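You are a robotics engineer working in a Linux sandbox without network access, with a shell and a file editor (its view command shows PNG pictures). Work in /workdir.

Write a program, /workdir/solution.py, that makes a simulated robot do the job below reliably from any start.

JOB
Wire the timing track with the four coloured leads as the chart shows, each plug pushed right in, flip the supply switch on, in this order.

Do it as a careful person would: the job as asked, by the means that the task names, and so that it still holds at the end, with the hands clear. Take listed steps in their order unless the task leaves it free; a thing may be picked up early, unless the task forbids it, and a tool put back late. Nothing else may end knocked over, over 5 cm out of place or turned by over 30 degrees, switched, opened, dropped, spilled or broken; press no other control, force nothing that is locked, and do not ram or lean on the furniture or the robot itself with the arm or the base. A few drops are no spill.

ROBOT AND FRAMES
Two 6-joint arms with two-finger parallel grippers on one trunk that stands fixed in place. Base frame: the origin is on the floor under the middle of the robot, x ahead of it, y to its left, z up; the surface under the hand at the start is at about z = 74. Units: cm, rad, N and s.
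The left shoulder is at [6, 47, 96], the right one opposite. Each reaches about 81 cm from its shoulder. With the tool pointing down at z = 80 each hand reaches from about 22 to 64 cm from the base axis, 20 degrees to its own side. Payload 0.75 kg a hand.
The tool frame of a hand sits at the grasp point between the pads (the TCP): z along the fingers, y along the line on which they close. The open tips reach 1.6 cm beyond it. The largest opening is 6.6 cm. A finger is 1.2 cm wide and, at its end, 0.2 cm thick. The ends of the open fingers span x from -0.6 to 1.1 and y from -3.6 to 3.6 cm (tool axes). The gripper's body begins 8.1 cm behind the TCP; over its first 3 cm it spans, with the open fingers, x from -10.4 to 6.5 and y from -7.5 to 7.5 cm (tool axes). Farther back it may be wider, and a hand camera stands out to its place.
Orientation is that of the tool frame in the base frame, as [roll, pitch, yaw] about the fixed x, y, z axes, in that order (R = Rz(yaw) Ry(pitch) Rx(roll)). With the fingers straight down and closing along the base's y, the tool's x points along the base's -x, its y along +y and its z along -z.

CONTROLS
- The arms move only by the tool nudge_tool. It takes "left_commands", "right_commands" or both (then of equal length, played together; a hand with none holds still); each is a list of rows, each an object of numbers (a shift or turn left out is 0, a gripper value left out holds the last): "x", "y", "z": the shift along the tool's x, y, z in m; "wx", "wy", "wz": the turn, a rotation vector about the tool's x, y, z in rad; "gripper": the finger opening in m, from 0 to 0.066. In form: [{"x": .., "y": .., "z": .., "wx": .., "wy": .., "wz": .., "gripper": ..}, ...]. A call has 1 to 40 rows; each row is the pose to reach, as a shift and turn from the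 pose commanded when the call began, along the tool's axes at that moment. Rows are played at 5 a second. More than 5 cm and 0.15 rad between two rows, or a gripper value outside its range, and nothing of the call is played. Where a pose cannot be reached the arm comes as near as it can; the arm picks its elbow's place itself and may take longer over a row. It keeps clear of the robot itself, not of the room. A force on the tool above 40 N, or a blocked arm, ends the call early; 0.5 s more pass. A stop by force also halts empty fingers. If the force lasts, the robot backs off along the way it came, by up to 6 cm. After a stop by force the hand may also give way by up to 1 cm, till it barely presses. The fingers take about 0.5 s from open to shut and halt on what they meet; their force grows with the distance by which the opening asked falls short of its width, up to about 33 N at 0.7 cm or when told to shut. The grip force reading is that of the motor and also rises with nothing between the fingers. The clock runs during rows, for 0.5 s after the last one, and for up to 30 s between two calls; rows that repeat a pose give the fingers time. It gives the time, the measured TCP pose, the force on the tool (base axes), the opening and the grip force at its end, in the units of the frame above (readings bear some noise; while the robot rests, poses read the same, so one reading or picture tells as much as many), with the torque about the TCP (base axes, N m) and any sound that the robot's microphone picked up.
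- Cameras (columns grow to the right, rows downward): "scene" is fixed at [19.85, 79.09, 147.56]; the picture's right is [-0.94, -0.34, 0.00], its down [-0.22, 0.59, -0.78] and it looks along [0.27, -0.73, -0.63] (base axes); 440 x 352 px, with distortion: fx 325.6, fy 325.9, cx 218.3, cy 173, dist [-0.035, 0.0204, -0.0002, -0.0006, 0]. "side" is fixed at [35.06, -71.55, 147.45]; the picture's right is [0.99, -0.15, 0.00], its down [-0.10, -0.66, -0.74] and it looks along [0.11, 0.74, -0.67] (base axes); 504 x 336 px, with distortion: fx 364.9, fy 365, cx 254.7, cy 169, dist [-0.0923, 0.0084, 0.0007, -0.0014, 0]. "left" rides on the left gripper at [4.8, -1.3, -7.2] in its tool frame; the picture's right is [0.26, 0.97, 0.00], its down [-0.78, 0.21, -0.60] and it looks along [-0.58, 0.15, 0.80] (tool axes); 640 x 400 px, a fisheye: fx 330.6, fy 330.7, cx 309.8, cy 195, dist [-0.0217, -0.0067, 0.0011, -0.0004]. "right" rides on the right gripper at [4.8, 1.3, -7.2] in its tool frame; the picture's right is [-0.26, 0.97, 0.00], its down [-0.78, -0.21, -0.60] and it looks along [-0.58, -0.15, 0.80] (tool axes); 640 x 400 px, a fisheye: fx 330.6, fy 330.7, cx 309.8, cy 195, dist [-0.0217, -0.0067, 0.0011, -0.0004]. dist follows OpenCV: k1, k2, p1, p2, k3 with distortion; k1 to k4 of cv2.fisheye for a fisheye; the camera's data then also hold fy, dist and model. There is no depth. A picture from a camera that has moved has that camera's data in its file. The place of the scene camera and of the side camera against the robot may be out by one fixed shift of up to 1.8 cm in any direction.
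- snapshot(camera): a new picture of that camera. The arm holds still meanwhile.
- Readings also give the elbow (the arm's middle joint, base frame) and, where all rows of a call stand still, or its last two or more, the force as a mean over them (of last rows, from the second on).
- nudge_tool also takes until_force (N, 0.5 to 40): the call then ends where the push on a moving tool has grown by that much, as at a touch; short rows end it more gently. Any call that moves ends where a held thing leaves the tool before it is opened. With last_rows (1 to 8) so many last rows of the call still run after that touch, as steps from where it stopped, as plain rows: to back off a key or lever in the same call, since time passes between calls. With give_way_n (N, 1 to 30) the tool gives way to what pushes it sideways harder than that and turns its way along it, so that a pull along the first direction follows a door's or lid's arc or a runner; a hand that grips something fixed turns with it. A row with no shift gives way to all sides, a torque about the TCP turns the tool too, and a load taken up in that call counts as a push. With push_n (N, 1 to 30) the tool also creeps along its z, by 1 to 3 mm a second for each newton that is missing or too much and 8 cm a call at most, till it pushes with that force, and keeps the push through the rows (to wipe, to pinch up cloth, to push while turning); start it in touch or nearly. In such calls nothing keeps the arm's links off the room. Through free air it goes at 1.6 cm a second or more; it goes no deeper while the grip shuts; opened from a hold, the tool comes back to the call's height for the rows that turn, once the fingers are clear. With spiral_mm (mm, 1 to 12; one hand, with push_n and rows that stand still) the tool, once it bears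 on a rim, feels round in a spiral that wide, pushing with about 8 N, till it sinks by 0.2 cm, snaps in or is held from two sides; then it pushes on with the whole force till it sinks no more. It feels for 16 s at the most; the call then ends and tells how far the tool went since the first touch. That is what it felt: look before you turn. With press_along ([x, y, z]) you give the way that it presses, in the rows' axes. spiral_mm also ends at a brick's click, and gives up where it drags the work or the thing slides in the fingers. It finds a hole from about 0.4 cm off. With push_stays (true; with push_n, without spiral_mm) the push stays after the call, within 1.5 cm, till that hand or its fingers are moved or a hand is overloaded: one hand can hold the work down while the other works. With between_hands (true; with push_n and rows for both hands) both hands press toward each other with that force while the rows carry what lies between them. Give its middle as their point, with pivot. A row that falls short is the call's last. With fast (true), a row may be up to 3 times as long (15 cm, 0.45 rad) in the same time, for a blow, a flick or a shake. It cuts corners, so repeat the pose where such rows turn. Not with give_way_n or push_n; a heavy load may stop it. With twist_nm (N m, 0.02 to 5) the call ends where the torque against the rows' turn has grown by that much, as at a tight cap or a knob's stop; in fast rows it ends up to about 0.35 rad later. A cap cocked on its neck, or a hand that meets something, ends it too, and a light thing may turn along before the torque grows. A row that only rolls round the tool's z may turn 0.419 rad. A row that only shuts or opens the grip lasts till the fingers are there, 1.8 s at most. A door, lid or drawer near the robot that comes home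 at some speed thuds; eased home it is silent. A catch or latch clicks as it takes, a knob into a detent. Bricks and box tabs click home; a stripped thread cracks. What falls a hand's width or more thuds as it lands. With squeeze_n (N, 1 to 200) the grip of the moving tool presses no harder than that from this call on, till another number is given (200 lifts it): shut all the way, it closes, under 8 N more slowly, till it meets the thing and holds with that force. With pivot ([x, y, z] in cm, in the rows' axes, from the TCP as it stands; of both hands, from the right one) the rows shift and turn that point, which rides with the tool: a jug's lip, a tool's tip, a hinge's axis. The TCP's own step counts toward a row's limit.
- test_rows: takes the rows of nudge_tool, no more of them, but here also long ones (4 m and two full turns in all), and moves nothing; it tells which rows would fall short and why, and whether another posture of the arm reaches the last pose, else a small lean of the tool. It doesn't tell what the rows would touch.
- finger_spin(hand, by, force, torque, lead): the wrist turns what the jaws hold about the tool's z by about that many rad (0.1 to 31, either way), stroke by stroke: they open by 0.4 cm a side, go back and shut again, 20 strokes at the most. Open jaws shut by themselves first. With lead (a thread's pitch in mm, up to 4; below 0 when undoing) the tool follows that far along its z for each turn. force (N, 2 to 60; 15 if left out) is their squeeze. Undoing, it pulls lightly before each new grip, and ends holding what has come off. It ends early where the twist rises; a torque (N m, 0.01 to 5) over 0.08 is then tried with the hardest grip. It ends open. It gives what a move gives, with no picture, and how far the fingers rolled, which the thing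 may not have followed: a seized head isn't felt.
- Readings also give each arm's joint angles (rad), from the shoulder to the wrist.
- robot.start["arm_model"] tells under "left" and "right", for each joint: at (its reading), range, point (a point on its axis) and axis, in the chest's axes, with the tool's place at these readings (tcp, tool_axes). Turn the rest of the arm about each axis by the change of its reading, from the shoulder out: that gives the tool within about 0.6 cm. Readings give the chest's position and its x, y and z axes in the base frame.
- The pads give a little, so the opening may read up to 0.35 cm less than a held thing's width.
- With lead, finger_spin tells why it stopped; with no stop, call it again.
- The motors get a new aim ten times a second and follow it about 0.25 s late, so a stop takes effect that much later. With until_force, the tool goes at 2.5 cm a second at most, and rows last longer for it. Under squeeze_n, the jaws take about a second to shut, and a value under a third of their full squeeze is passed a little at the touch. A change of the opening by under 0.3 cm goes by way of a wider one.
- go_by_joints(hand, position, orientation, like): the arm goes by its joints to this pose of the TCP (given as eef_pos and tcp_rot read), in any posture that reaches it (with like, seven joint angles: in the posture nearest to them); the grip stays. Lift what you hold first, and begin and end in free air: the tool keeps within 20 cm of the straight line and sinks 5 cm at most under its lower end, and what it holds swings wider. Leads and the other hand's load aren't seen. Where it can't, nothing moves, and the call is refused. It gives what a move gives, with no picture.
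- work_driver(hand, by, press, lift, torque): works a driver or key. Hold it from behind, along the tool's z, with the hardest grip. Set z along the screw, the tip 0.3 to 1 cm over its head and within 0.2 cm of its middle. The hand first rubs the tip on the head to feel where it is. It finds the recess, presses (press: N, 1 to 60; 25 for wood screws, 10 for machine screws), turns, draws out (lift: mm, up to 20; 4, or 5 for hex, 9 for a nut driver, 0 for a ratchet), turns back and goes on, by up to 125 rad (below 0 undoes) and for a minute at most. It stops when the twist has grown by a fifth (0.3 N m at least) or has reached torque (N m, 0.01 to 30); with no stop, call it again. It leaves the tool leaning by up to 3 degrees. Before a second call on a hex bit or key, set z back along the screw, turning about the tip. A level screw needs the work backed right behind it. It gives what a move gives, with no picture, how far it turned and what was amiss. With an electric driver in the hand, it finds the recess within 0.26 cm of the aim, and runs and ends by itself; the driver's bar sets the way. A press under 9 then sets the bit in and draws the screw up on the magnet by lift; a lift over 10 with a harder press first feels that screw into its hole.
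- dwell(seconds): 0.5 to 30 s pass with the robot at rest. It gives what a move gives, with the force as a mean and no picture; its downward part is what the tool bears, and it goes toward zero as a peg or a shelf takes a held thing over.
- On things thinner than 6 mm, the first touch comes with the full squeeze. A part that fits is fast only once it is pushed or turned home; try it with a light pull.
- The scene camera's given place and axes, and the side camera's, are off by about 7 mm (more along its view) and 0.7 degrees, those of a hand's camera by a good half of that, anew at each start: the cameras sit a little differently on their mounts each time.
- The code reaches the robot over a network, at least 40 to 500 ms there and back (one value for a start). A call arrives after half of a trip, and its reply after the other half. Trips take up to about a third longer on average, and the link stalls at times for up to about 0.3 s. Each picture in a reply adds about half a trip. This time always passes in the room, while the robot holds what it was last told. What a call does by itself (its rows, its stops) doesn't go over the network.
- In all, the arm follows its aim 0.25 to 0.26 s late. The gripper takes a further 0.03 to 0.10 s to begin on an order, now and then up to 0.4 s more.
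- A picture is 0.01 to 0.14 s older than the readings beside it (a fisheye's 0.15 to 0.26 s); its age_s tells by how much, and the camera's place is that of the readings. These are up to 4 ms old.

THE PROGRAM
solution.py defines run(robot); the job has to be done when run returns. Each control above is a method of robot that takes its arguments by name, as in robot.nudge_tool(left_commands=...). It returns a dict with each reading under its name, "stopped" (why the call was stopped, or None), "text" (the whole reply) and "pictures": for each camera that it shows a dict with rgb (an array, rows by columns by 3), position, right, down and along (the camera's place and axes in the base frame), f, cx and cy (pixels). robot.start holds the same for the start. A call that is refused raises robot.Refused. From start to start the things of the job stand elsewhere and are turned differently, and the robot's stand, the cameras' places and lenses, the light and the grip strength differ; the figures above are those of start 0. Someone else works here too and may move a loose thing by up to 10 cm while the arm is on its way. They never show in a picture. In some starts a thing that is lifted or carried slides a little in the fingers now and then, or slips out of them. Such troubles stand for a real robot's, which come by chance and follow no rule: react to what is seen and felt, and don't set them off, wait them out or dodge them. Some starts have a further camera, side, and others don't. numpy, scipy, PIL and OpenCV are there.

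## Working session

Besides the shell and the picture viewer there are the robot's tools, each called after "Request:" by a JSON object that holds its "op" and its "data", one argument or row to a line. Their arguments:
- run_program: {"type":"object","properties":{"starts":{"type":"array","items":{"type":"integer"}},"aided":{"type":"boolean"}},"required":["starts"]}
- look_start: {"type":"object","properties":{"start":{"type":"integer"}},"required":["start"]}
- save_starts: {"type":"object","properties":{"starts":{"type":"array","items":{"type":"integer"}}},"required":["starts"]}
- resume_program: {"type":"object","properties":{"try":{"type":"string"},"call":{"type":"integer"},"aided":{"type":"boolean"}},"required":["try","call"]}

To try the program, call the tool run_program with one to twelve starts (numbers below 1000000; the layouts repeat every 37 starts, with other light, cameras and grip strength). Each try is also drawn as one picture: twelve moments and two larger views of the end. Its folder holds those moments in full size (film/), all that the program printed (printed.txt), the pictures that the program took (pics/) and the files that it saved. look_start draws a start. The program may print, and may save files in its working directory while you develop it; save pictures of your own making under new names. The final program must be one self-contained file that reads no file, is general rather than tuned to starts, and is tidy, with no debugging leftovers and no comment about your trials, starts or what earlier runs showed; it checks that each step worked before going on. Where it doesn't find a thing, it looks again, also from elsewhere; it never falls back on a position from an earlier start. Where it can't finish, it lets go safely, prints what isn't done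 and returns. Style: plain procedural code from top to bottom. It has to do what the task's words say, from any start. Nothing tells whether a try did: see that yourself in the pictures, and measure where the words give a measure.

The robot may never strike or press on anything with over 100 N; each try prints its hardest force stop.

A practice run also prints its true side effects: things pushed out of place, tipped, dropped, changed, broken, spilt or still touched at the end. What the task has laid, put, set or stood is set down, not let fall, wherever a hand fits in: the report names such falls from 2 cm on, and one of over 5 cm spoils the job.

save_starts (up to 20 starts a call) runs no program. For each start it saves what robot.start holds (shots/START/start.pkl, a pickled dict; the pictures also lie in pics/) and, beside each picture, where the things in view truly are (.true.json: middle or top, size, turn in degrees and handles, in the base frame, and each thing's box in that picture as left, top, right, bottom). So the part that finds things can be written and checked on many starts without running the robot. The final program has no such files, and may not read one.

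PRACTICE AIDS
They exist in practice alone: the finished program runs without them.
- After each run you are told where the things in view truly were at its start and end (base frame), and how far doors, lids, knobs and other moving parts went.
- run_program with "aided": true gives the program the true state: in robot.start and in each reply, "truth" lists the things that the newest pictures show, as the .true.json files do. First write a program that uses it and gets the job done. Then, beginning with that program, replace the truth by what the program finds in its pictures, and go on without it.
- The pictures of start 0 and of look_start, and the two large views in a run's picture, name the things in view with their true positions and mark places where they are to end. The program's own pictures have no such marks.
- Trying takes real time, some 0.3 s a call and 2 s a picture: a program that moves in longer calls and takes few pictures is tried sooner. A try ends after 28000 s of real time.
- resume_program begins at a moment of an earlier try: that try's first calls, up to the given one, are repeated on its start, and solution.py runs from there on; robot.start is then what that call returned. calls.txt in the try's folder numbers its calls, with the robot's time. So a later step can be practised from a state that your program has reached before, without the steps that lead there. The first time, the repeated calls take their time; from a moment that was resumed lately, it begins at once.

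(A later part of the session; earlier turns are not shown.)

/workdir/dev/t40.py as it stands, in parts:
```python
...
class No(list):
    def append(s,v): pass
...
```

Request:
{"op": "run_program", "data": {
  "starts": [825,837,838,839,845,846,848,849,850,873,878,880]
}}

```text
start 825: the program ran to its end; ended at 552 s after 351 calls; force stops 0; side effects: none; picture: runs/054_start825/film.png
truly, at the start (base frame, cm): yellow lead middle [24.0, -9.7, 74.3]; yellow plug middle [27.0, 15.0, 74.6], turned -2.0 degrees; yellow plug middle [23.6, -34.7, 74.6], turned 0.0 degrees; black lead middle [25.8, -5.8, 74.2]; black plug middle [22.2, 18.8, 74.6], turned 5.0 degrees; black plug middle [29.2, -30.4, 74.6], turned 6.0 degrees; red lead middle [34.4, -14.6, 74.2]; red plug middle [33.6, 10.6, 74.6], turned 2.0 degrees; red plug middle [35.2, -39.8, 74.6], turned 2.0 degrees; green lead middle [42.0, -9.6, 74.2]; green plug middle [42.0, 15.7, 74.6], turned 0.0 degrees; green plug middle [42.1, -34.8, 74.6], turned 0.0 degrees; supply switch middle [54.1, -23.0, 81.5], turned to -12.0 degrees (shut -12.0, open 12.0)
truly, at the end (base frame, cm): yellow lead middle [36.9, 6.5, 75.8]; yellow plug middle [50.2, 16.5, 78.0], turned -90.0 degrees; yellow plug middle [48.7, -4.4, 78.0], turned 91.0 degrees; black lead middle [35.9, -14.1, 75.7]; black plug middle [48.5, -9.2, 77.9], turned -88.0 degrees; black plug middle [48.5, -22.9, 78.0], turned 89.0 degrees; red lead middle [41.1, -19.0, 75.7]; red plug middle [48.7, 0.3, 78.0], turned -85.0 degrees; red plug middle [50.2, -37.5, 78.0], turned 89.0 degrees; green lead middle [37.1, 16.8, 75.7]; green plug middle [50.2, 28.0, 78.0], turned -90.0 degrees; green plug middle [48.7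, 5.2, 78.0], turned -92.0 degrees; supply switch middle [53.9, -23.0, 81.5], turned to 12.0 degrees (shut -12.0, open 12.0); playmat middle [53.5, -53.3, 76.0], its own corners [[46.8, -44.4, 74.5], [45.1, -61.7, 74.5], [57.9, -59.3, 74.5], [58.8, -44.4, 74.5]], 27% lying open; mat tray middle [53.5, -53.5, 75.7], turned -90.0 degrees
truly, parts that move: supply switch turns from -12 (shut) to 12 (open) degrees: -12 at the start, -12 to 12 on the way, 12 at the end

start 837: the program ran to its end; ended at 803 s after 445 calls; force stops 0; side effects: none; picture: runs/054_start837/film.png
truly, at the start (base frame, cm): yellow lead middle [27.0, -18.1, 74.4]; yellow plug middle [24.7, 6.5, 74.6], turned 7.0 degrees; yellow plug middle [30.5, -42.7, 74.6], turned 9.0 degrees; black lead middle [26.2, -5.5, 74.3]; black plug middle [27.0, 19.3, 74.6], turned 1.0 degrees; black plug middle [26.3, -30.2, 74.6], turned 11.0 degrees; red lead middle [46.3, -2.8, 74.2]; red plug middle [48.5, 22.4, 74.6], turned -5.0 degrees; red plug middle [44.0, -27.9, 74.6], turned -5.0 degrees; green lead middle [40.4, -11.7, 74.2]; green plug middle [37.2, 13.3, 74.6], turned 7.0 degrees; green plug middle [43.6, -36.8, 74.6], turned 7.0 degrees; supply switch middle [54.1, -23.0, 81.5], turned to -12.0 degrees (shut -12.0, open 12.0); playmat middle [53.5, -53.3, 76.0], its own corners [[46.8, -44.4, 74.5], [45.1, -61.7, 74.5], [57.9, -59.3, 74.5], [58.8, -44.4, 74.5]], 27% lying open
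truly, at the end (base frame, cm): yellow lead middle [37.8, 3.4, 76.0]; yellow plug middle [50.2, 16.5, 78.0], turned -92.0 degrees; yellow plug middle [48.7, -4.4, 78.0], turned 91.0 degrees; black lead middle [39.8, -11.4, 79.1]; black plug middle [48.5, -9.2, 78.0], turned 88.0 degrees; black plug middle [48.5, -22.9, 78.0], turned -92.0 degrees; red lead middle [41.1, -19.0, 75.7]; red plug middle [48.7, 0.4, 78.0], turned -85.0 degrees; red plug middle [50.1, -37.5, 78.0], turned 90.0 degrees; green lead middle [37.2, 16.8, 75.7]; green plug middle [50.2, 28.0, 78.0], turned -90.0 degrees; green plug middle [48.7, 5.2, 78.0], turned 93.0 degrees; supply switch middle [53.9, -23.0, 81.5], turned to 12.0 degrees (shut -12.0, open 12.0); playmat middle [53.5, -53.3, 76.0], its own corners [[46.8, -44.4, 74.5], [45.1, -61.7, 74.5], [57.9, -59.3, 74.5], [58.8, -44.4, 74.5]], 27% lying open; mat tray middle [53.5, -53.5, 75.7], turned -90.0 degrees
truly, parts that move: supply switch turns from -12 (shut) to 12 (open) degrees: -12 at the start, -12 to 12 on the way, 12 at the end

start 838: the program ran to its end; ended at 794 s after 439 calls; force stops 0; side effects: none; picture: runs/054_start838/film.png
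truly, at the start (base frame, cm): yellow lead middle [33.0, -4.6, 74.2]; yellow plug middle [31.3, 20.6, 74.6], turned 4.0 degrees; yellow plug middle [34.7, -29.8, 74.6], turned 4.0 degrees; black lead middle [38.6, 12.9, 74.2]; black plug middle [36.2, 37.8, 74.6], turned 5.0 degrees; black plug middle [41.0, -12.0, 74.6], turned 5.0 degrees; red lead middle [47.9, -2.9, 74.3]; red plug middle [48.3, 22.3, 74.6], turned -2.0 degrees; red plug middle [47.9, -28.0, 74.6], turned 0.0 degrees; green lead middle [50.2, 6.8, 74.2]; green plug middle [55.3, 31.5, 74.6], turned -11.0 degrees; green plug middle [45.2, -17.9, 74.6], turned -11.0 degrees; supply switch middle [59.1, -13.0, 81.5], turned to -12.0 degrees (shut -12.0, open 12.0)
truly, at the end (base frame, cm): yellow lead middle [41.9, 16.7, 75.8]; yellow plug middle [55.2, 26.5, 78.0], turned -90.0 degrees; yellow plug middle [53.7, 5.6, 78.0], turned 89.0 degrees; black lead middle [40.7, -5.9, 75.9]; black plug middle [53.5, 0.8, 78.0], turned -92.0 degrees; black plug middle [53.5, -13.0, 78.0], turned 89.0 degrees; red lead middle [46.1, -8.8, 75.7]; red plug middle [53.7, 10.4, 78.0], turned -91.0 degrees; red plug middle [55.2, -27.5, 78.0], turned 90.0 degrees; green lead middle [42.3, 27.5, 75.6]; green plug middle [55.2, 38.0, 78.0], turned -89.0 degrees; green plug middle [53.7, 15.2, 78.0], turned 90.0 degrees; supply switch middle [58.9, -13.0, 81.5], turned to 12.0 degrees (shut -12.0, open 12.0); playmat middle [58.5, -43.3, 76.0], its own corners [[51.8, -34.4, 74.5], [50.1, -51.7, 74.5], [62.9, -49.3, 74.5], [63.8, -34.4, 74.5]], 27% lying open; mat tray middle [58.5, -43.5, 75.7], turned -90.0 degrees
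truly, parts that move: supply switch turns from -12 (shut) to 12 (open) degrees: -12 at the start, -12 to 12 on the way, 12 at the end

start 839: the program ran to its end; ended at 545 s after 374 calls; force stops 0; side effects: none; picture: runs/054_start839/film.png
truly, at the start (base frame, cm): yellow lead middle [32.0, -4.3, 74.2]; yellow plug middle [29.4, 20.7, 74.6], turned 4.0 degrees; yellow plug middle [33.2, -29.2, 74.6], turned -5.0 degrees; black lead middle [33.6, -0.9, 74.3]; black plug middle [36.0, 23.9, 74.6], turned -4.0 degrees; black plug middle [28.9, -25.2, 74.6], turned -7.0 degrees; red lead middle [51.1, -4.2, 74.2]; red plug middle [50.6, 21.0, 74.6], turned 1.0 degrees; red plug middle [51.5, -29.4, 74.6], turned 1.0 degrees; green lead middle [52.8, 14.4, 74.2]; green plug middle [53.0, 39.7, 74.6], turned -1.0 degrees; green plug middle [53.5, -10.8, 74.6], turned 3.0 degrees; supply switch middle [59.1, -13.0, 81.5], turned to -12.0 degrees (shut -12.0, open 12.0)
truly, at the end (base frame, cm): yellow lead middle [41.9, 16.7, 75.8]; yellow plug middle [55.2, 26.5, 78.0], turned -90.0 degrees; yellow plug middle [53.7, 5.6, 78.0], turned 89.0 degrees; black lead middle [40.8, -5.2, 76.0]; black plug middle [53.5, 0.9, 78.0], turned -92.0 degrees; black plug middle [53.5, -13.0, 78.0], turned 89.0 degrees; red lead middle [46.1, -8.8, 75.7]; red plug middle [53.6, 10.4, 78.0], turned -90.0 degrees; red plug middle [55.2, -27.5, 78.0], turned 89.0 degrees; green lead middle [42.1, 26.9, 75.7]; green plug middle [55.2, 38.0, 78.0], turned -90.0 degrees; green plug middle [53.7, 15.2, 78.0], turned 89.0 degrees; supply switch middle [58.9, -13.0, 81.5], turned to 12.0 degrees (shut -12.0, open 12.0); playmat middle [58.5,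 -43.3, 76.0], its own corners [[51.8, -34.4, 74.5], [50.1, -51.7, 74.5], [62.9, -49.3, 74.5], [63.8, -34.4, 74.5]], 27% lying open; mat tray middle [58.5, -43.5, 75.7], turned -90.0 degrees
truly, parts that move: supply switch turns from -12 (shut) to 12 (open) degrees: -12 at the start, -12 to 12 on the way, 12 at the end

start 845: the program ran to its end; ended at 584 s after 385 calls; force stops 0; side effects: none; picture: runs/054_start845/film.png
truly, at the start (base frame, cm): yellow lead middle [21.6, -0.9, 74.2]; yellow plug middle [21.9, 24.3, 74.6], turned -1.0 degrees; yellow plug middle [21.2, -26.2, 74.6], turned -1.0 degrees; black lead middle [38.0, 11.4, 74.2]; black plug middle [32.0, 35.7, 74.6], turned 14.0 degrees; black plug middle [44.1, -12.9, 74.6], turned 14.0 degrees; red lead middle [28.7, -2.7, 74.2]; red plug middle [27.4, 22.5, 74.6], turned 3.0 degrees; red plug middle [30.1, -27.9, 74.6], turned 3.0 degrees; green lead middle [37.1, 8.3, 74.2]; green plug middle [35.9, 33.5, 74.6], turned 3.0 degrees; green plug middle [38.2, -16.9, 74.6], turned 3.0 degrees; supply switch middle [54.1, -13.0, 81.5], turned to -12.0 degrees (shut -12.0, open 12.0)
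truly, at the end (base frame, cm): yellow lead middle [36.8, 16.8, 76.1]; yellow plug middle [50.2, 26.5, 78.0], turned -90.0 degrees; yellow plug middle [48.7, 5.6, 78.0], turned 87.0 degrees; black lead middle [35.8, -5.9, 75.6]; black plug middle [48.5, 0.9, 78.0], turned -92.0 degrees; black plug middle [48.5, -13.0, 78.0], turned 88.0 degrees; red lead middle [40.7, -9.0, 76.9]; red plug middle [48.7, 10.4, 78.0], turned -90.0 degrees; red plug middle [50.2, -27.5, 78.0], turned 90.0 degrees; green lead middle [37.1, 27.1, 75.8]; green plug middle [50.2, 38.0, 78.0], turned -90.0 degrees; green plug middle [48.7, 15.2, 78.0], turned 89.0 degrees; supply switch middle [53.9, -13.0, 81.5], turned to 12.0 degrees (shut -12.0, open 12.0); playmat middle [53.5, -43.3, 76.0], its own corners [[46.8, -34.4, 74.5], [45.1, -51.7, 74.5], [57.9, -49.3, 74.5], [58.8, -34.4, 74.5]], 27% lying open; mat tray middle [53.5, -43.5, 75.7], turned -90.0 degrees
truly, parts that move: supply switch turns from -12 (shut) to 12 (open) degrees: -12 at the start, -12 to 12 on the way, 12 at the end

start 846: the program ran to its end; ended at 752 s after 549 calls; force stops 0; side effects: none; picture: runs/054_start846/film.png
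truly, at the start (base frame, cm): yellow lead middle [22.5, -6.1, 74.2]; yellow plug middle [22.7, 19.2, 74.6], turned -1.0 degrees; yellow plug middle [22.2, -31.3, 74.6], turned -1.0 degrees; black lead middle [32.7, 12.3, 74.2]; black plug middle [30.8, 37.2, 74.6], turned 6.0 degrees; black plug middle [30.6, -12.4, 74.6], turned -15.0 degrees; red lead middle [35.8, -6.3, 74.2]; red plug middle [34.3, 18.9, 74.6], turned 3.0 degrees; red plug middle [36.9, -31.6, 74.6], turned 3.0 degrees; green lead middle [43.7, 6.2, 74.2]; green plug middle [39.6, 31.1, 74.6], turned 9.0 degrees; green plug middle [47.7, -18.7, 74.6], turned 9.0 degrees; supply switch middle [54.1, -13.0, 81.5], turned to -12.0 degrees (shut -12.0, open 12.0)
truly, at the end (base frame, cm): yellow lead middle [37.4, 18.8, 76.0]; yellow plug middle [50.2, 26.5, 78.0], turned -90.0 degrees; yellow plug middle [48.7, 5.7, 78.0], turned 88.0 degrees; black lead middle [35.7, -5.0, 76.0]; black plug middle [48.5, 0.9, 78.0], turned -92.0 degrees; black plug middle [48.4, -13.0, 78.1], turned 86.0 degrees; red lead middle [41.4, -9.4, 75.5]; red plug middle [48.7, 10.3, 78.0], turned 87.0 degrees; red plug middle [50.2, -27.5, 78.0], turned 90.0 degrees; green lead middle [37.4, 24.9, 75.9]; green plug middle [50.2, 38.0, 78.0], turned -89.0 degrees; green plug middle [48.7, 15.2, 78.0], turned 90.0 degrees; supply switch middle [53.9, -13.0, 81.5], turned to 12.0 degrees (shut -12.0, open 12.0); playmat middle [53.5, -43.3, 76.0], its own corners [[46.8, -34.4, 74.5], [45.1, -51.7, 74.5], [57.9, -49.3, 74.5], [58.8, -34.4, 74.5]], 27% lying open; mat tray middle [53.5, -43.5, 75.7], turned -90.0 degrees
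truly, parts that move: supply switch turns from -12 (shut) to 12 (open) degrees: -12 at the start, -12 to 12 on the way, 12 at the end

start 848: the program ran to its end; ended at 735 s after 449 calls; force stops 0; side effects: none; picture: runs/054_start848/film.png
truly, at the start (base frame, cm): yellow lead middle [22.9, -1.5, 74.2]; yellow plug middle [21.8, 23.8, 74.6], turned 2.0 degrees; yellow plug middle [24.0, -26.7, 74.6], turned 2.0 degrees; black lead middle [25.6, 9.3, 74.2]; black plug middle [23.6, 34.3, 74.6], turned 4.0 degrees; black plug middle [27.5, -15.6, 74.6], turned 4.0 degrees; red lead middle [44.4, -2.5, 74.2]; red plug middle [44.6, 22.7, 74.6], turned -1.0 degrees; red plug middle [44.2, -27.8, 74.6], turned -1.0 degrees; green lead middle [47.8, 11.7, 74.2]; green plug middle [48.4, 36.9, 74.6], turned -1.0 degrees; green plug middle [47.1, -13.6, 74.6], turned -1.0 degrees; supply switch middle [54.1, -13.0, 81.5], turned to -12.0 degrees (shut -12.0, open 12.0)
truly, at the end (base frame, cm): yellow lead middle [37.5, 18.9, 76.0]; yellow plug middle [50.2, 26.5, 78.0], turned -90.0 degrees; yellow plug middle [48.7, 5.7, 78.0], turned 88.0 degrees; black lead middle [35.7, -6.2, 75.8]; black plug middle [48.5, 0.8, 77.9], turned -87.0 degrees; black plug middle [48.5, -13.0, 78.0], turned 88.0 degrees; red lead middle [41.2, -8.8, 75.7]; red plug middle [48.7, 10.4, 78.0], turned -90.0 degrees; red plug middle [50.2, -27.5, 78.0], turned 90.0 degrees; green lead middle [37.2, 25.4, 75.8]; green plug middle [50.2, 38.0, 78.0], turned -91.0 degrees; green plug middle [48.7, 15.2, 78.0], turned 90.0 degrees; supply switch middle [54.0, -13.0, 81.5], turned to 12.0 degrees (shut -12.0, open 12.0); playmat middle [53.5, -43.3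, 76.0], its own corners [[46.8, -34.4, 74.5], [45.2, -51.7, 74.5], [57.9, -49.3, 74.5], [58.9, -34.4, 74.5]], 27% lying open; mat tray middle [53.5, -43.5, 75.7], turned -90.0 degrees
truly, parts that move: supply switch turns from -12 (shut) to 12 (open) degrees: -12 at the start, -12 to 12 on the way, 12 at the end

start 849: the program ran to its end; ended at 542 s after 368 calls; force stops 0; side effects: none; picture: runs/054_start849/film.png
truly, at the start (base frame, cm): yellow lead middle [22.9, -0.2, 74.2]; yellow plug middle [22.8, 25.0, 74.6], turned 0.0 degrees; yellow plug middle [23.0, -25.5, 74.6], turned 0.0 degrees; black lead middle [27.7, 7.1, 74.2]; black plug middle [25.6, 32.0, 74.6], turned 5.0 degrees; black plug middle [29.8, -17.9, 74.6], turned 5.0 degrees; red lead middle [40.3, -2.4, 74.2]; red plug middle [43.4, 22.7, 74.6], turned -7.0 degrees; red plug middle [37.2, -27.4, 74.6], turned -7.0 degrees; green lead middle [44.3, 9.1, 74.2]; green plug middle [45.7, 34.3, 74.6], turned -3.0 degrees; green plug middle [42.8, -16.1, 74.6], turned -3.0 degrees; supply switch middle [54.1, -13.0, 81.5], turned to -12.0 degrees (shut -12.0, open 12.0)
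truly, at the end (base frame, cm): yellow lead middle [36.9, 16.7, 75.9]; yellow plug middle [50.2, 26.5, 78.0], turned -90.0 degrees; yellow plug middle [48.7, 5.6, 78.0], turned 89.0 degrees; black lead middle [35.7, -6.3, 75.9]; black plug middle [48.5, 0.8, 78.0], turned -93.0 degrees; black plug middle [48.5, -13.0, 78.0], turned 90.0 degrees; red lead middle [41.2, -8.8, 75.7]; red plug middle [48.7, 10.4, 78.0], turned -91.0 degrees; red plug middle [50.2, -27.5, 78.0], turned 90.0 degrees; green lead middle [37.1, 26.9, 75.8]; green plug middle [50.2, 38.0, 78.0], turned -90.0 degrees; green plug middle [48.7, 15.2, 78.0], turned 89.0 degrees; supply switch middle [53.9, -13.0, 81.5], turned to 12.0 degrees (shut -12.0, open 12.0); playmat middle [53.5, -43.3, 76.0], its own corners [[46.8, -34.4, 74.5], [45.1, -51.7, 74.5], [57.9, -49.3, 74.5], [58.8, -34.4, 74.5]], 27% lying open; mat tray middle [53.5, -43.5, 75.7], turned -90.0 degrees
truly, parts that move: supply switch turns from -12 (shut) to 12 (open) degrees: -12 at the start, -12 to 12 on the way, 12 at the end

start 850: the program ran to its end; ended at 561 s after 365 calls; force stops 0; side effects: none; picture: runs/054_start850/film.png
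truly, at the start (base frame, cm): yellow lead middle [21.4, -4.0, 74.2]; yellow plug middle [20.5, 21.2, 74.6], turned 2.0 degrees; yellow plug middle [22.3, -29.2, 74.6], turned 2.0 degrees; black lead middle [36.3, -5.9, 74.7]; black plug middle [40.6, 17.8, 74.6], turned 151.0 degrees; black plug middle [35.8, -30.6, 74.6], turned 173.0 degrees; red lead middle [31.4, 1.7, 74.2]; red plug middle [33.7, 26.8, 74.6], turned -5.0 degrees; red plug middle [29.0, -23.4, 74.6], turned -5.0 degrees; green lead middle [43.1, 8.0, 74.2]; green plug middle [48.3, 32.4, 74.6], turned -6.0 degrees; green plug middle [37.1, -16.3, 74.6], turned -8.0 degrees; supply switch middle [54.1, -13.0, 81.5], turned to -12.0 degrees (shut -12.0, open 12.0)
truly, at the end (base frame, cm): yellow lead middle [36.9, 16.8, 76.0]; yellow plug middle [50.2, 26.5, 78.0], turned -91.0 degrees; yellow plug middle [48.7, 5.6, 78.0], turned 88.0 degrees; black lead middle [35.8, -7.0, 76.0]; black plug middle [48.5, 0.8, 78.0], turned 89.0 degrees; black plug middle [48.5, -13.0, 78.0], turned -90.0 degrees; red lead middle [40.5, -9.1, 77.2]; red plug middle [48.7, 10.4, 78.0], turned -89.0 degrees; red plug middle [50.2, -27.5, 78.0], turned 90.0 degrees; green lead middle [37.1, 26.5, 75.8]; green plug middle [50.2, 38.0, 78.0], turned -89.0 degrees; green plug middle [48.7, 15.2, 78.0], turned 89.0 degrees; supply switch middle [53.9, -13.0, 81.5], turned to 12.0 degrees (shut -12.0, open 12.0); playmat middle [53.5, -43.3, 76.0], its own corners [[46.8, -34.4, 74.5], [45.1, -51.7, 74.5], [57.9, -49.3, 74.5], [58.8, -34.4, 74.5]], 27% lying open; mat tray middle [53.5, -43.5, 75.7], turned -90.0 degrees
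truly, parts that move: supply switch turns from -12 (shut) to 12 (open) degrees: -12 at the start, -12 to 12 on the way, 12 at the end

start 873: the program ran to its end; ended at 747 s after 464 calls; force stops 0; side effects: none; picture: runs/054_start873/film.png
truly, at the start (base frame, cm): yellow lead middle [22.4, -1.9, 74.3]; yellow plug middle [21.9, 23.3, 74.6], turned 1.0 degrees; yellow plug middle [23.2, -27.1, 74.6], turned 2.0 degrees; black lead middle [26.6, -9.7, 74.2]; black plug middle [32.0, 14.8, 74.6], turned -12.0 degrees; black plug middle [21.2, -34.1, 74.6], turned -12.0 degrees; red lead middle [34.5, 3.7, 74.3]; red plug middle [35.9, 28.9, 74.6], turned -3.0 degrees; red plug middle [33.2, -21.5, 74.6], turned -3.0 degrees; green lead middle [35.1, -8.3, 74.2]; green plug middle [39.8, 16.5, 74.6], turned -11.0 degrees; green plug middle [30.4, -33.1, 74.6], turned -11.0 degrees; supply switch middle [54.1, -18.0, 81.5], turned to -12.0 degrees (shut -12.0, open 12.0)
truly, at the end (base frame, cm): yellow lead middle [36.9, 11.6, 75.8]; yellow plug middle [50.2, 21.5, 78.0], turned -92.0 degrees; yellow plug middle [48.7, 0.6, 78.0], turned 89.0 degrees; black lead middle [35.9, -8.9, 75.8]; black plug middle [48.5, -4.1, 78.0], turned -92.0 degrees; black plug middle [48.5, -17.9, 78.0], turned -94.0 degrees; red lead middle [41.2, -14.0, 75.7]; red plug middle [48.7, 5.4, 78.0], turned -90.0 degrees; red plug middle [50.2, -32.5, 78.0], turned 90.0 degrees; green lead middle [37.1, 21.8, 75.7]; green plug middle [50.1, 33.0, 78.0], turned -89.0 degrees; green plug middle [48.7, 10.2, 78.0], turned 90.0 degrees; supply switch middle [53.9, -18.0, 81.5], turned to 12.0 degrees (shut -12.0, open 12.0); playmat middle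 [53.5, -48.3, 76.0], its own corners [[46.8, -39.4, 74.5], [45.1, -56.7, 74.5], [57.9, -54.3, 74.5], [58.8, -39.4, 74.5]], 27% lying open; mat tray middle [53.5, -48.5, 75.7], turned -90.0 degrees
truly, parts that move: supply switch turns from -12 (shut) to 12 (open) degrees: -12 at the start, -12 to 12 on the way, 12 at the end

start 878: the program ran to its end; ended at 735 s after 413 calls; force stops 0; side effects: none; picture: runs/054_start878/film.png
truly, at the start (base frame, cm): yellow lead middle [23.1, 11.1, 74.2]; yellow plug middle [23.9, 36.3, 74.6], turned -2.0 degrees; yellow plug middle [22.3, -14.1, 74.6], turned -2.0 degrees; black lead middle [37.9, 13.1, 74.2]; black plug middle [32.3, 37.0, 74.6], turned 7.0 degrees; black plug middle [41.3, -10.9, 74.6], turned -3.0 degrees; red lead middle [39.5, -6.0, 74.3]; red plug middle [44.4, 18.6, 74.6], turned -29.0 degrees; red plug middle [39.8, -31.3, 74.6], turned 3.0 degrees; green lead middle [47.8, 4.2, 74.2]; green plug middle [49.9, 29.4, 74.6], turned -5.0 degrees; green plug middle [45.9, -20.9, 74.6], turned -5.0 degrees; supply switch middle [54.1, -13.0, 81.5], turned to -12.0 degrees (shut -12.0, open 12.0); playmat middle [53.5, -43.3, 76.0], its own corners [[46.8, -34.4, 74.5], [45.1, -51.7, 74.5], [57.9, -49.3, 74.5], [58.8, -34.4, 74.5]], 27% lying open; mat tray middle [53.5, -43.5, 75.7], turned -90.0 degrees
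truly, at the end (base frame, cm): yellow lead middle [36.9, 16.8, 75.8]; yellow plug middle [50.2, 26.5, 78.0], turned -90.0 degrees; yellow plug middle [48.7, 5.6, 78.0], turned 90.0 degrees; black lead middle [39.1, -0.9, 75.6]; black plug middle [48.5, 0.9, 78.0], turned -91.0 degrees; black plug middle [48.5, -13.0, 78.0], turned 88.0 degrees; red lead middle [41.1, -8.7, 75.7]; red plug middle [48.7, 10.4, 78.0], turned -90.0 degrees; red plug middle [50.2, -27.5, 78.0], turned 90.0 degrees; green lead middle [40.7, 21.3, 76.2]; green plug middle [50.2, 38.0, 78.0], turned 90.0 degrees; green plug middle [48.7, 15.2, 78.0], turned 92.0 degrees; supply switch middle [53.9, -13.0, 81.5], turned to 12.0 degrees (shut -12.0, open 12.0); playmat middle [53.5, -43.3, 76.0], its own corners [[46.8, -34.4, 74.5], [45.1, -51.7, 74.5], [57.9, -49.3, 74.5], [58.8, -34.4, 74.5]], 27% lying open; mat tray middle [53.5, -43.5, 75.7], turned -90.0 degrees
truly, parts that move: supply switch turns from -12 (shut) to 12 (open) degrees: -12 at the start, -12 to 12 on the way, 12 at the end

start 880: the program ran to its end; ended at 948 s after 533 calls; force stops 0; side effects: none; picture: runs/054_start880/film.png
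truly, at the start (base frame, cm): yellow lead middle [21.2, 7.4, 74.2]; yellow plug middle [20.6, 32.6, 74.6], turned 1.0 degrees; yellow plug middle [21.9, -17.9, 74.6], turned 1.0 degrees; black lead middle [40.3, -4.1, 74.2]; black plug middle [43.9, 20.6, 74.6], turned -7.0 degrees; black plug middle [37.6, -29.0, 74.6], turned -8.0 degrees; red lead middle [45.3, 8.0, 74.2]; red plug middle [43.3, 33.1, 74.6], turned 4.0 degrees; red plug middle [47.0, -17.2, 74.6], turned 4.0 degrees; green lead middle [40.8, -0.5, 74.3]; green plug middle [38.2, 24.2, 74.6], turned 2.0 degrees; green plug middle [43.2, -25.3, 74.6], turned -2.0 degrees; supply switch middle [54.1, -13.0, 81.5], turned to -12.0 degrees (shut -12.0, open 12.0)
truly, at the end (base frame, cm): yellow lead middle [36.9, 16.8, 75.8]; yellow plug middle [50.2, 26.5, 78.0], turned -90.0 degrees; yellow plug middle [48.7, 5.6, 78.0], turned 89.0 degrees; black lead middle [36.4, -7.4, 75.7]; black plug middle [48.5, 0.7, 78.1], turned -91.0 degrees; black plug middle [48.5, -13.0, 78.0], turned 89.0 degrees; red lead middle [41.1, -9.4, 76.2]; red plug middle [48.7, 10.4, 78.0], turned 89.0 degrees; red plug middle [50.1, -27.5, 78.0], turned 90.0 degrees; green lead middle [37.1, 26.8, 75.7]; green plug middle [50.2, 38.0, 78.0], turned -90.0 degrees; green plug middle [48.7, 15.2, 78.0], turned 90.0 degrees; supply switch middle [53.9, -13.0, 81.5], turned to 12.0 degrees (shut -12.0, open 12.0); playmat middle [53.5, -43.3, 76.0], its own corners [[46.8, -34.4, 74.5], [45.1, -51.7, 74.5], [57.9, -49.3, 74.5], [58.8, -34.4, 74.5]], 27% lying open; mat tray middle [53.5, -43.5, 75.7], turned -90.0 degrees
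truly, parts that move: supply switch turns from -12 (shut) to 12 (open) degrees: -12 at the start, -12 to 12 on the way, 12 at the end
```

```bash
cd /workdir; cp solution.py dev/final_v053.py; rm -rf dev/src_v053; cp -r src dev/src_v053
cat runs/05[34]_*/printed.txt | wc -c; for d in runs/05[34]_*; do cmp -s $d/solution.py solution.py || echo differs $d; done; ls runs/054_start837/film
python3 - <<'E'
import glob,cv2,numpy as np
ims=[]
for d in sorted(glob.glob('/workdir/runs/05[34]_*')):
    f=sorted(glob.glob(d+'/film/*.png')+glob.glob(d+'/film/*.jpg'))
    im=cv2.imread(d+'/film.png')[400:600,960+35:1280-35]
    im=cv2.resize(im,(320,256),interpolation=cv2.INTER_CUBIC); cv2.putText(im,d[-3:],(5,20),0,0.7,(0,255,255),2); ims.append(im)
    print(d[-3:],sum('go_by' in l for l in open(d+'/calls.txt')),end='; ')
cv2.imwrite('/workdir/view/ends54.png',np.vstack([np.hstack(ims[i:i+6]) for i in range(0,24,6)]))
E
echo; grep -n "say(\|#D\|DEV\|truth\|open(\|imwrite\|pickle\|sleep" solution.py; python3 -m pyflakes solution.py 2>&1 | head -3; tail -125 solution.py
```

```text
0
00_0s.png
01_36s.png
02_58s.png
03_97s.png
04_140s.png
05_200s.png
06_252s.png
07_354s.png
08_491s.png
09_649s.png
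10_721s.png
11_803s.png
814 19; 815 21; 816 31; 817 15; 818 22; 819 10; 820 18; 821 23; 822 21; 823 14; 824 19; 830 22; 825 26; 837 18; 838 21; 839 19; 845 25; 846 46; 848 38; 849 29; 850 24; 873 37; 878 20; 880 17; 
python3.13: No module named pyflakes
                ends = grip_pose(spot, grip, height), grip_pose(goal, grip, height)
                if (can_grip(cell, hand, goal, grip) and within_reach(cell, hand, *ends)
                        and all(clearance(cell, tool, 0.4) > 0.5 for tool in line(*ends))):
                    return pull_clear, hand, plug.colour, spot, grip, goal, height
    return None


def order_of_work(cell):
    """The sockets in an order in which no lead is laid over plugs that are still to be taken.

    The two leads nearest to the boxes go first, their outer ends before those on the timer.
    """
    colours = sorted(COLOURS, key=lambda colour: -np.mean([plug.pose[0, 3] for plug in cell.loose[colour]] or [0]))
    return ([cell.chart[colour][end] for end in (1, 0) for colour in colours[:2]]
            + [cell.chart[colour][end] for colour in colours[2:] for end in (1, 0)])


def choose_step(cell, order):
    """The next step, as a function with its hand and further arguments, or None. What has failed comes later."""
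    options = []
    for colour, sockets in cell.chart.items():
        empty, loose = empty_sockets(cell, colour), cell.loose[colour]
        middle = np.mean([SOCKETS[socket][1] for socket in sockets])
        for socket in empty if loose else []:
            plug = max(loose, key=lambda plug: plug.pose[1, 3] * (SOCKETS[socket][1] - middle))
            doubt = 3 * (len(empty) - len(loose))
            way = socket_place(socket) - [10, 0, 0] - plug.pose[:3, 3]
            hard = (1.5 * (plug_crowding(cell, plug) > 0.03) + 0.2 * cell.misses[colour]
                    + 0.8 * (colour != cell.on_top and hooks(*trace_from(cell, plug), 0, way)))
            options += [(doubt + hard, plan_plugging, socket, plug), (doubt + 0.55, plan_pulling, socket, plug),
                        (doubt + hard + 0.5, plan_laying_aside, socket, plug)]
        if empty:
            known = [socket_place(socket) for socket in sockets if socket not in empty]
            known += [plug.pose[:3, 3] for plug in loose]
            end = lost_end(cell, colour, known[0] if known else np.zeros(3))
            if end is not None:
                unseen = SimpleNamespace(colour=colour, pose=end @ rigid(-PLUG_TAIL), clarity=0)
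                options.append((0.5 if len(loose) < len(empty) else 4, plan_pulling, empty[0], unseen))

    def cost(option):
        extra, planner, socket, _ = option
        return extra + 0.6 * order.index(socket) + 0.1 * cell.tries[socket, planner] ** 2

    for _, planner, socket, plug in sorted(options, key=cost):
        step = planner(cell, socket, plug)
        if step:
            cell.tries[socket, planner] += 1
            return step
    return None


def wire(cell):
    """Plugs all in, with a new look at the table before each step. Each socket is checked at once and at the end."""
    fruitless, order, verified = 0, None, False
    while not verified or cell.unchecked or len(cell.seated) < len(SOCKETS):
        if fruitless > 4 or cell.stops > 10 or sum(cell.tries.values()) > 50:
            raise GiveUp("a plug can't be found, reached or pushed in")
        try:
            if cell.unchecked:
                check_socket(cell, cell.unchecked.pop(0))
            elif len(cell.seated) == len(SOCKETS):
                cell.unchecked, verified = list(SOCKETS), True
            else:
                fruitless, verified = fruitless + 1, False
                survey(cell, 3 * (fruitless - 1))
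                order = order or order_of_work(cell)
                step = choose_step(cell, order)
                if step:
                    action, hand, *arguments = step
                    fruitless, cell.on_top = 0, None
                    make_room(cell, hand)
                    action(cell, hand, *arguments)
        except GiveUp:
            recover(cell, lower_first(cell)[0])


# ---------------------------------------------------------------- the switch

ROCKER = np.array([3.55, 0.0, 8.0])  # where the fingertips are when they have pressed its "on" end down
LAMP = np.array([3.9, -3.0, 7.0])


def look_at_switch(cell, hand):
    travel(cell, hand, tool_pose(ROCKER + [-4.5, 0, 4.5], 0.1, 0.45), WIDE)
    return look_at_boxes(cell, hand)


def lamp_is_lit(view):
    """Whether a spot at the lamp's place is brighter than the supply's top around it."""
    x, y = np.mgrid[-1.2:1.2:25j, -0.9:0.9:19j]
    patch = sample(view.rgb, project(view, LAMP + np.dstack([x, y, 0 * x]))).reshape(-1, 3)
    red, green, _ = (patch / np.median(patch, axis=0)).T
    return np.sum((red > 1.18) & (green > 1.15)) > 12


def switch_on(cell):
    """Presses the rocker with the shut fingers, a little deeper each time, until it clicks and the lamp is lit."""
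    hand = cell.hands[1]
    make_room(cell, hand)
    look_at_switch(cell, hand)
    for deepest in (0.7, 1.0, 1.3):
        move(cell, hand, tool_pose(ROCKER + [0, 0, 2.2], 0.1, 0.5), opening=0)
        with suppress(GiveUp):
            for depth in np.arange(-0.3, deepest, 0.3):
                if "click" in move(cell, hand, tool_pose(ROCKER - [0, 0, depth], 0.1, 0.5), stride=0.3, free=False):
                    break
        shift(cell, hand, [0, 0, 3], free=False)
        if lamp_is_lit(look_at_switch(cell, hand)):
            return
    raise GiveUp("the supply's lamp doesn't light")


def run(robot):
    cell = set_up(robot)
    try:
        get_bearings(cell)
        cell.chart = read_chart(cell)
        wire(cell)
        switch_on(cell)
    except GiveUp as reason:
        missing = [f"plug a lead into {socket}" for socket in SOCKETS if socket not in cell.seated]
        print(f"Stopped, as {reason}. Not done: {', '.join(missing + ['switch the supply on'])}.")
    for hand in lower_first(cell):
        with suppress(GiveUp):
            park(cell, hand)
```

View /workdir/view/ends54.png

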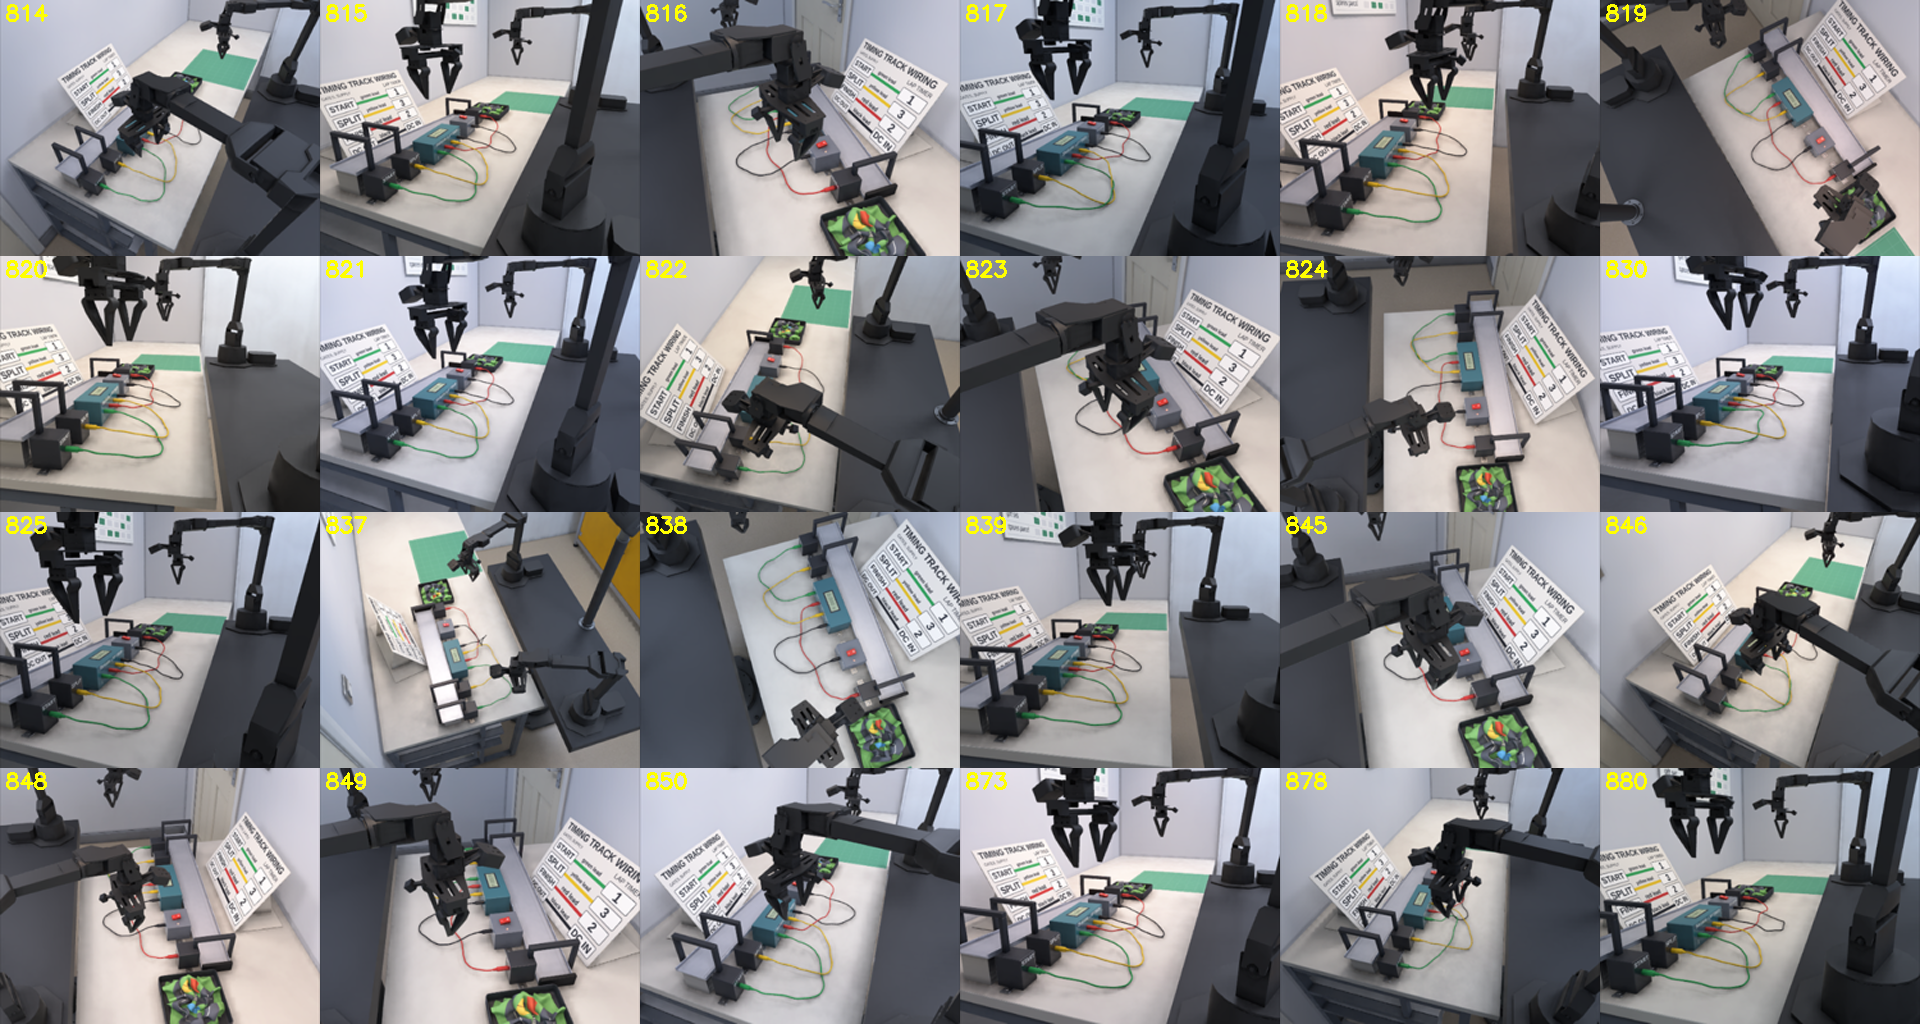

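View /workdir/runs/054_start837/film.png

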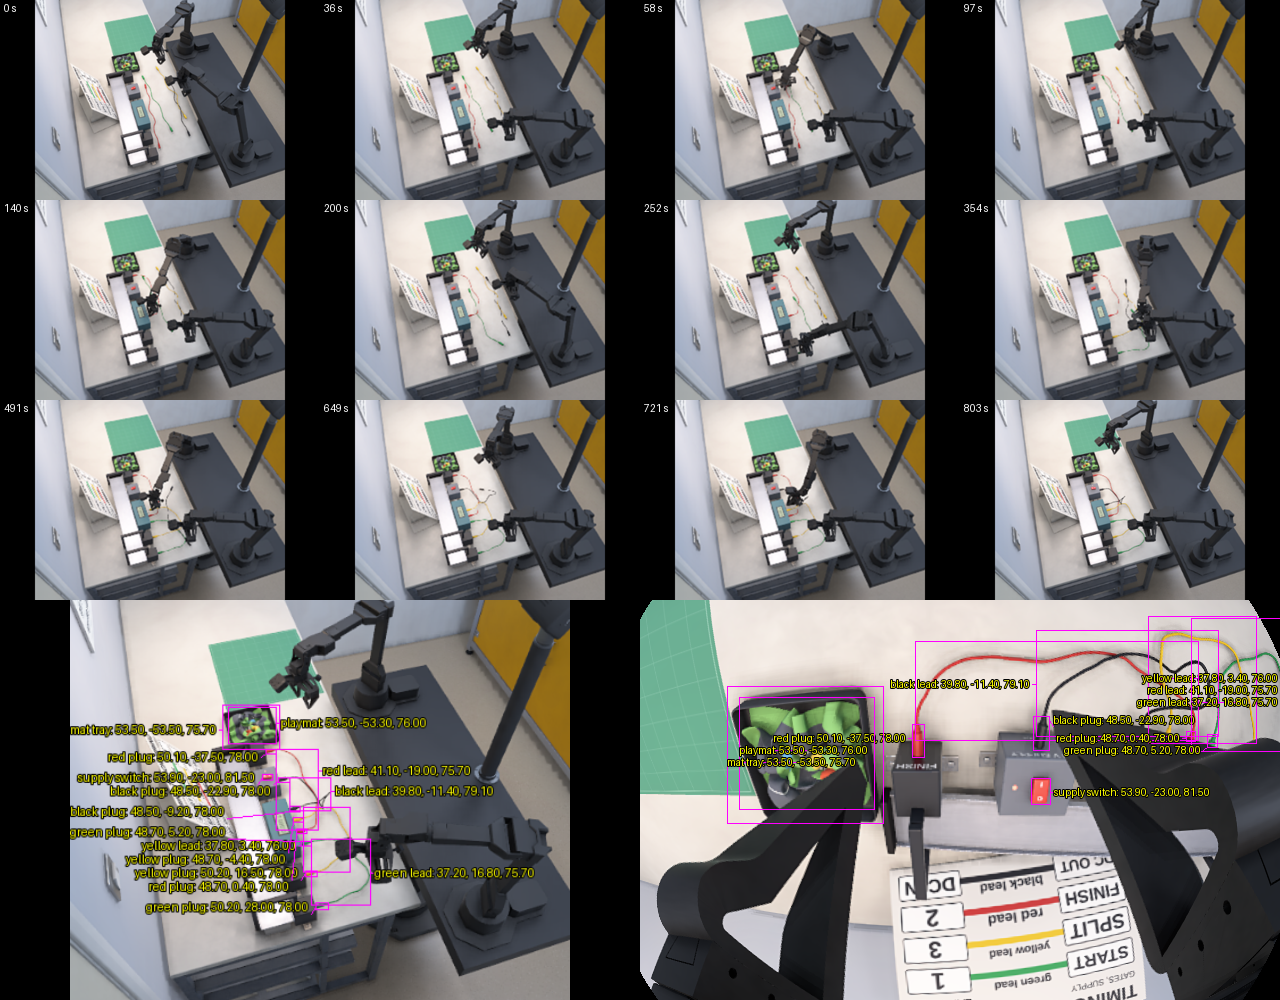

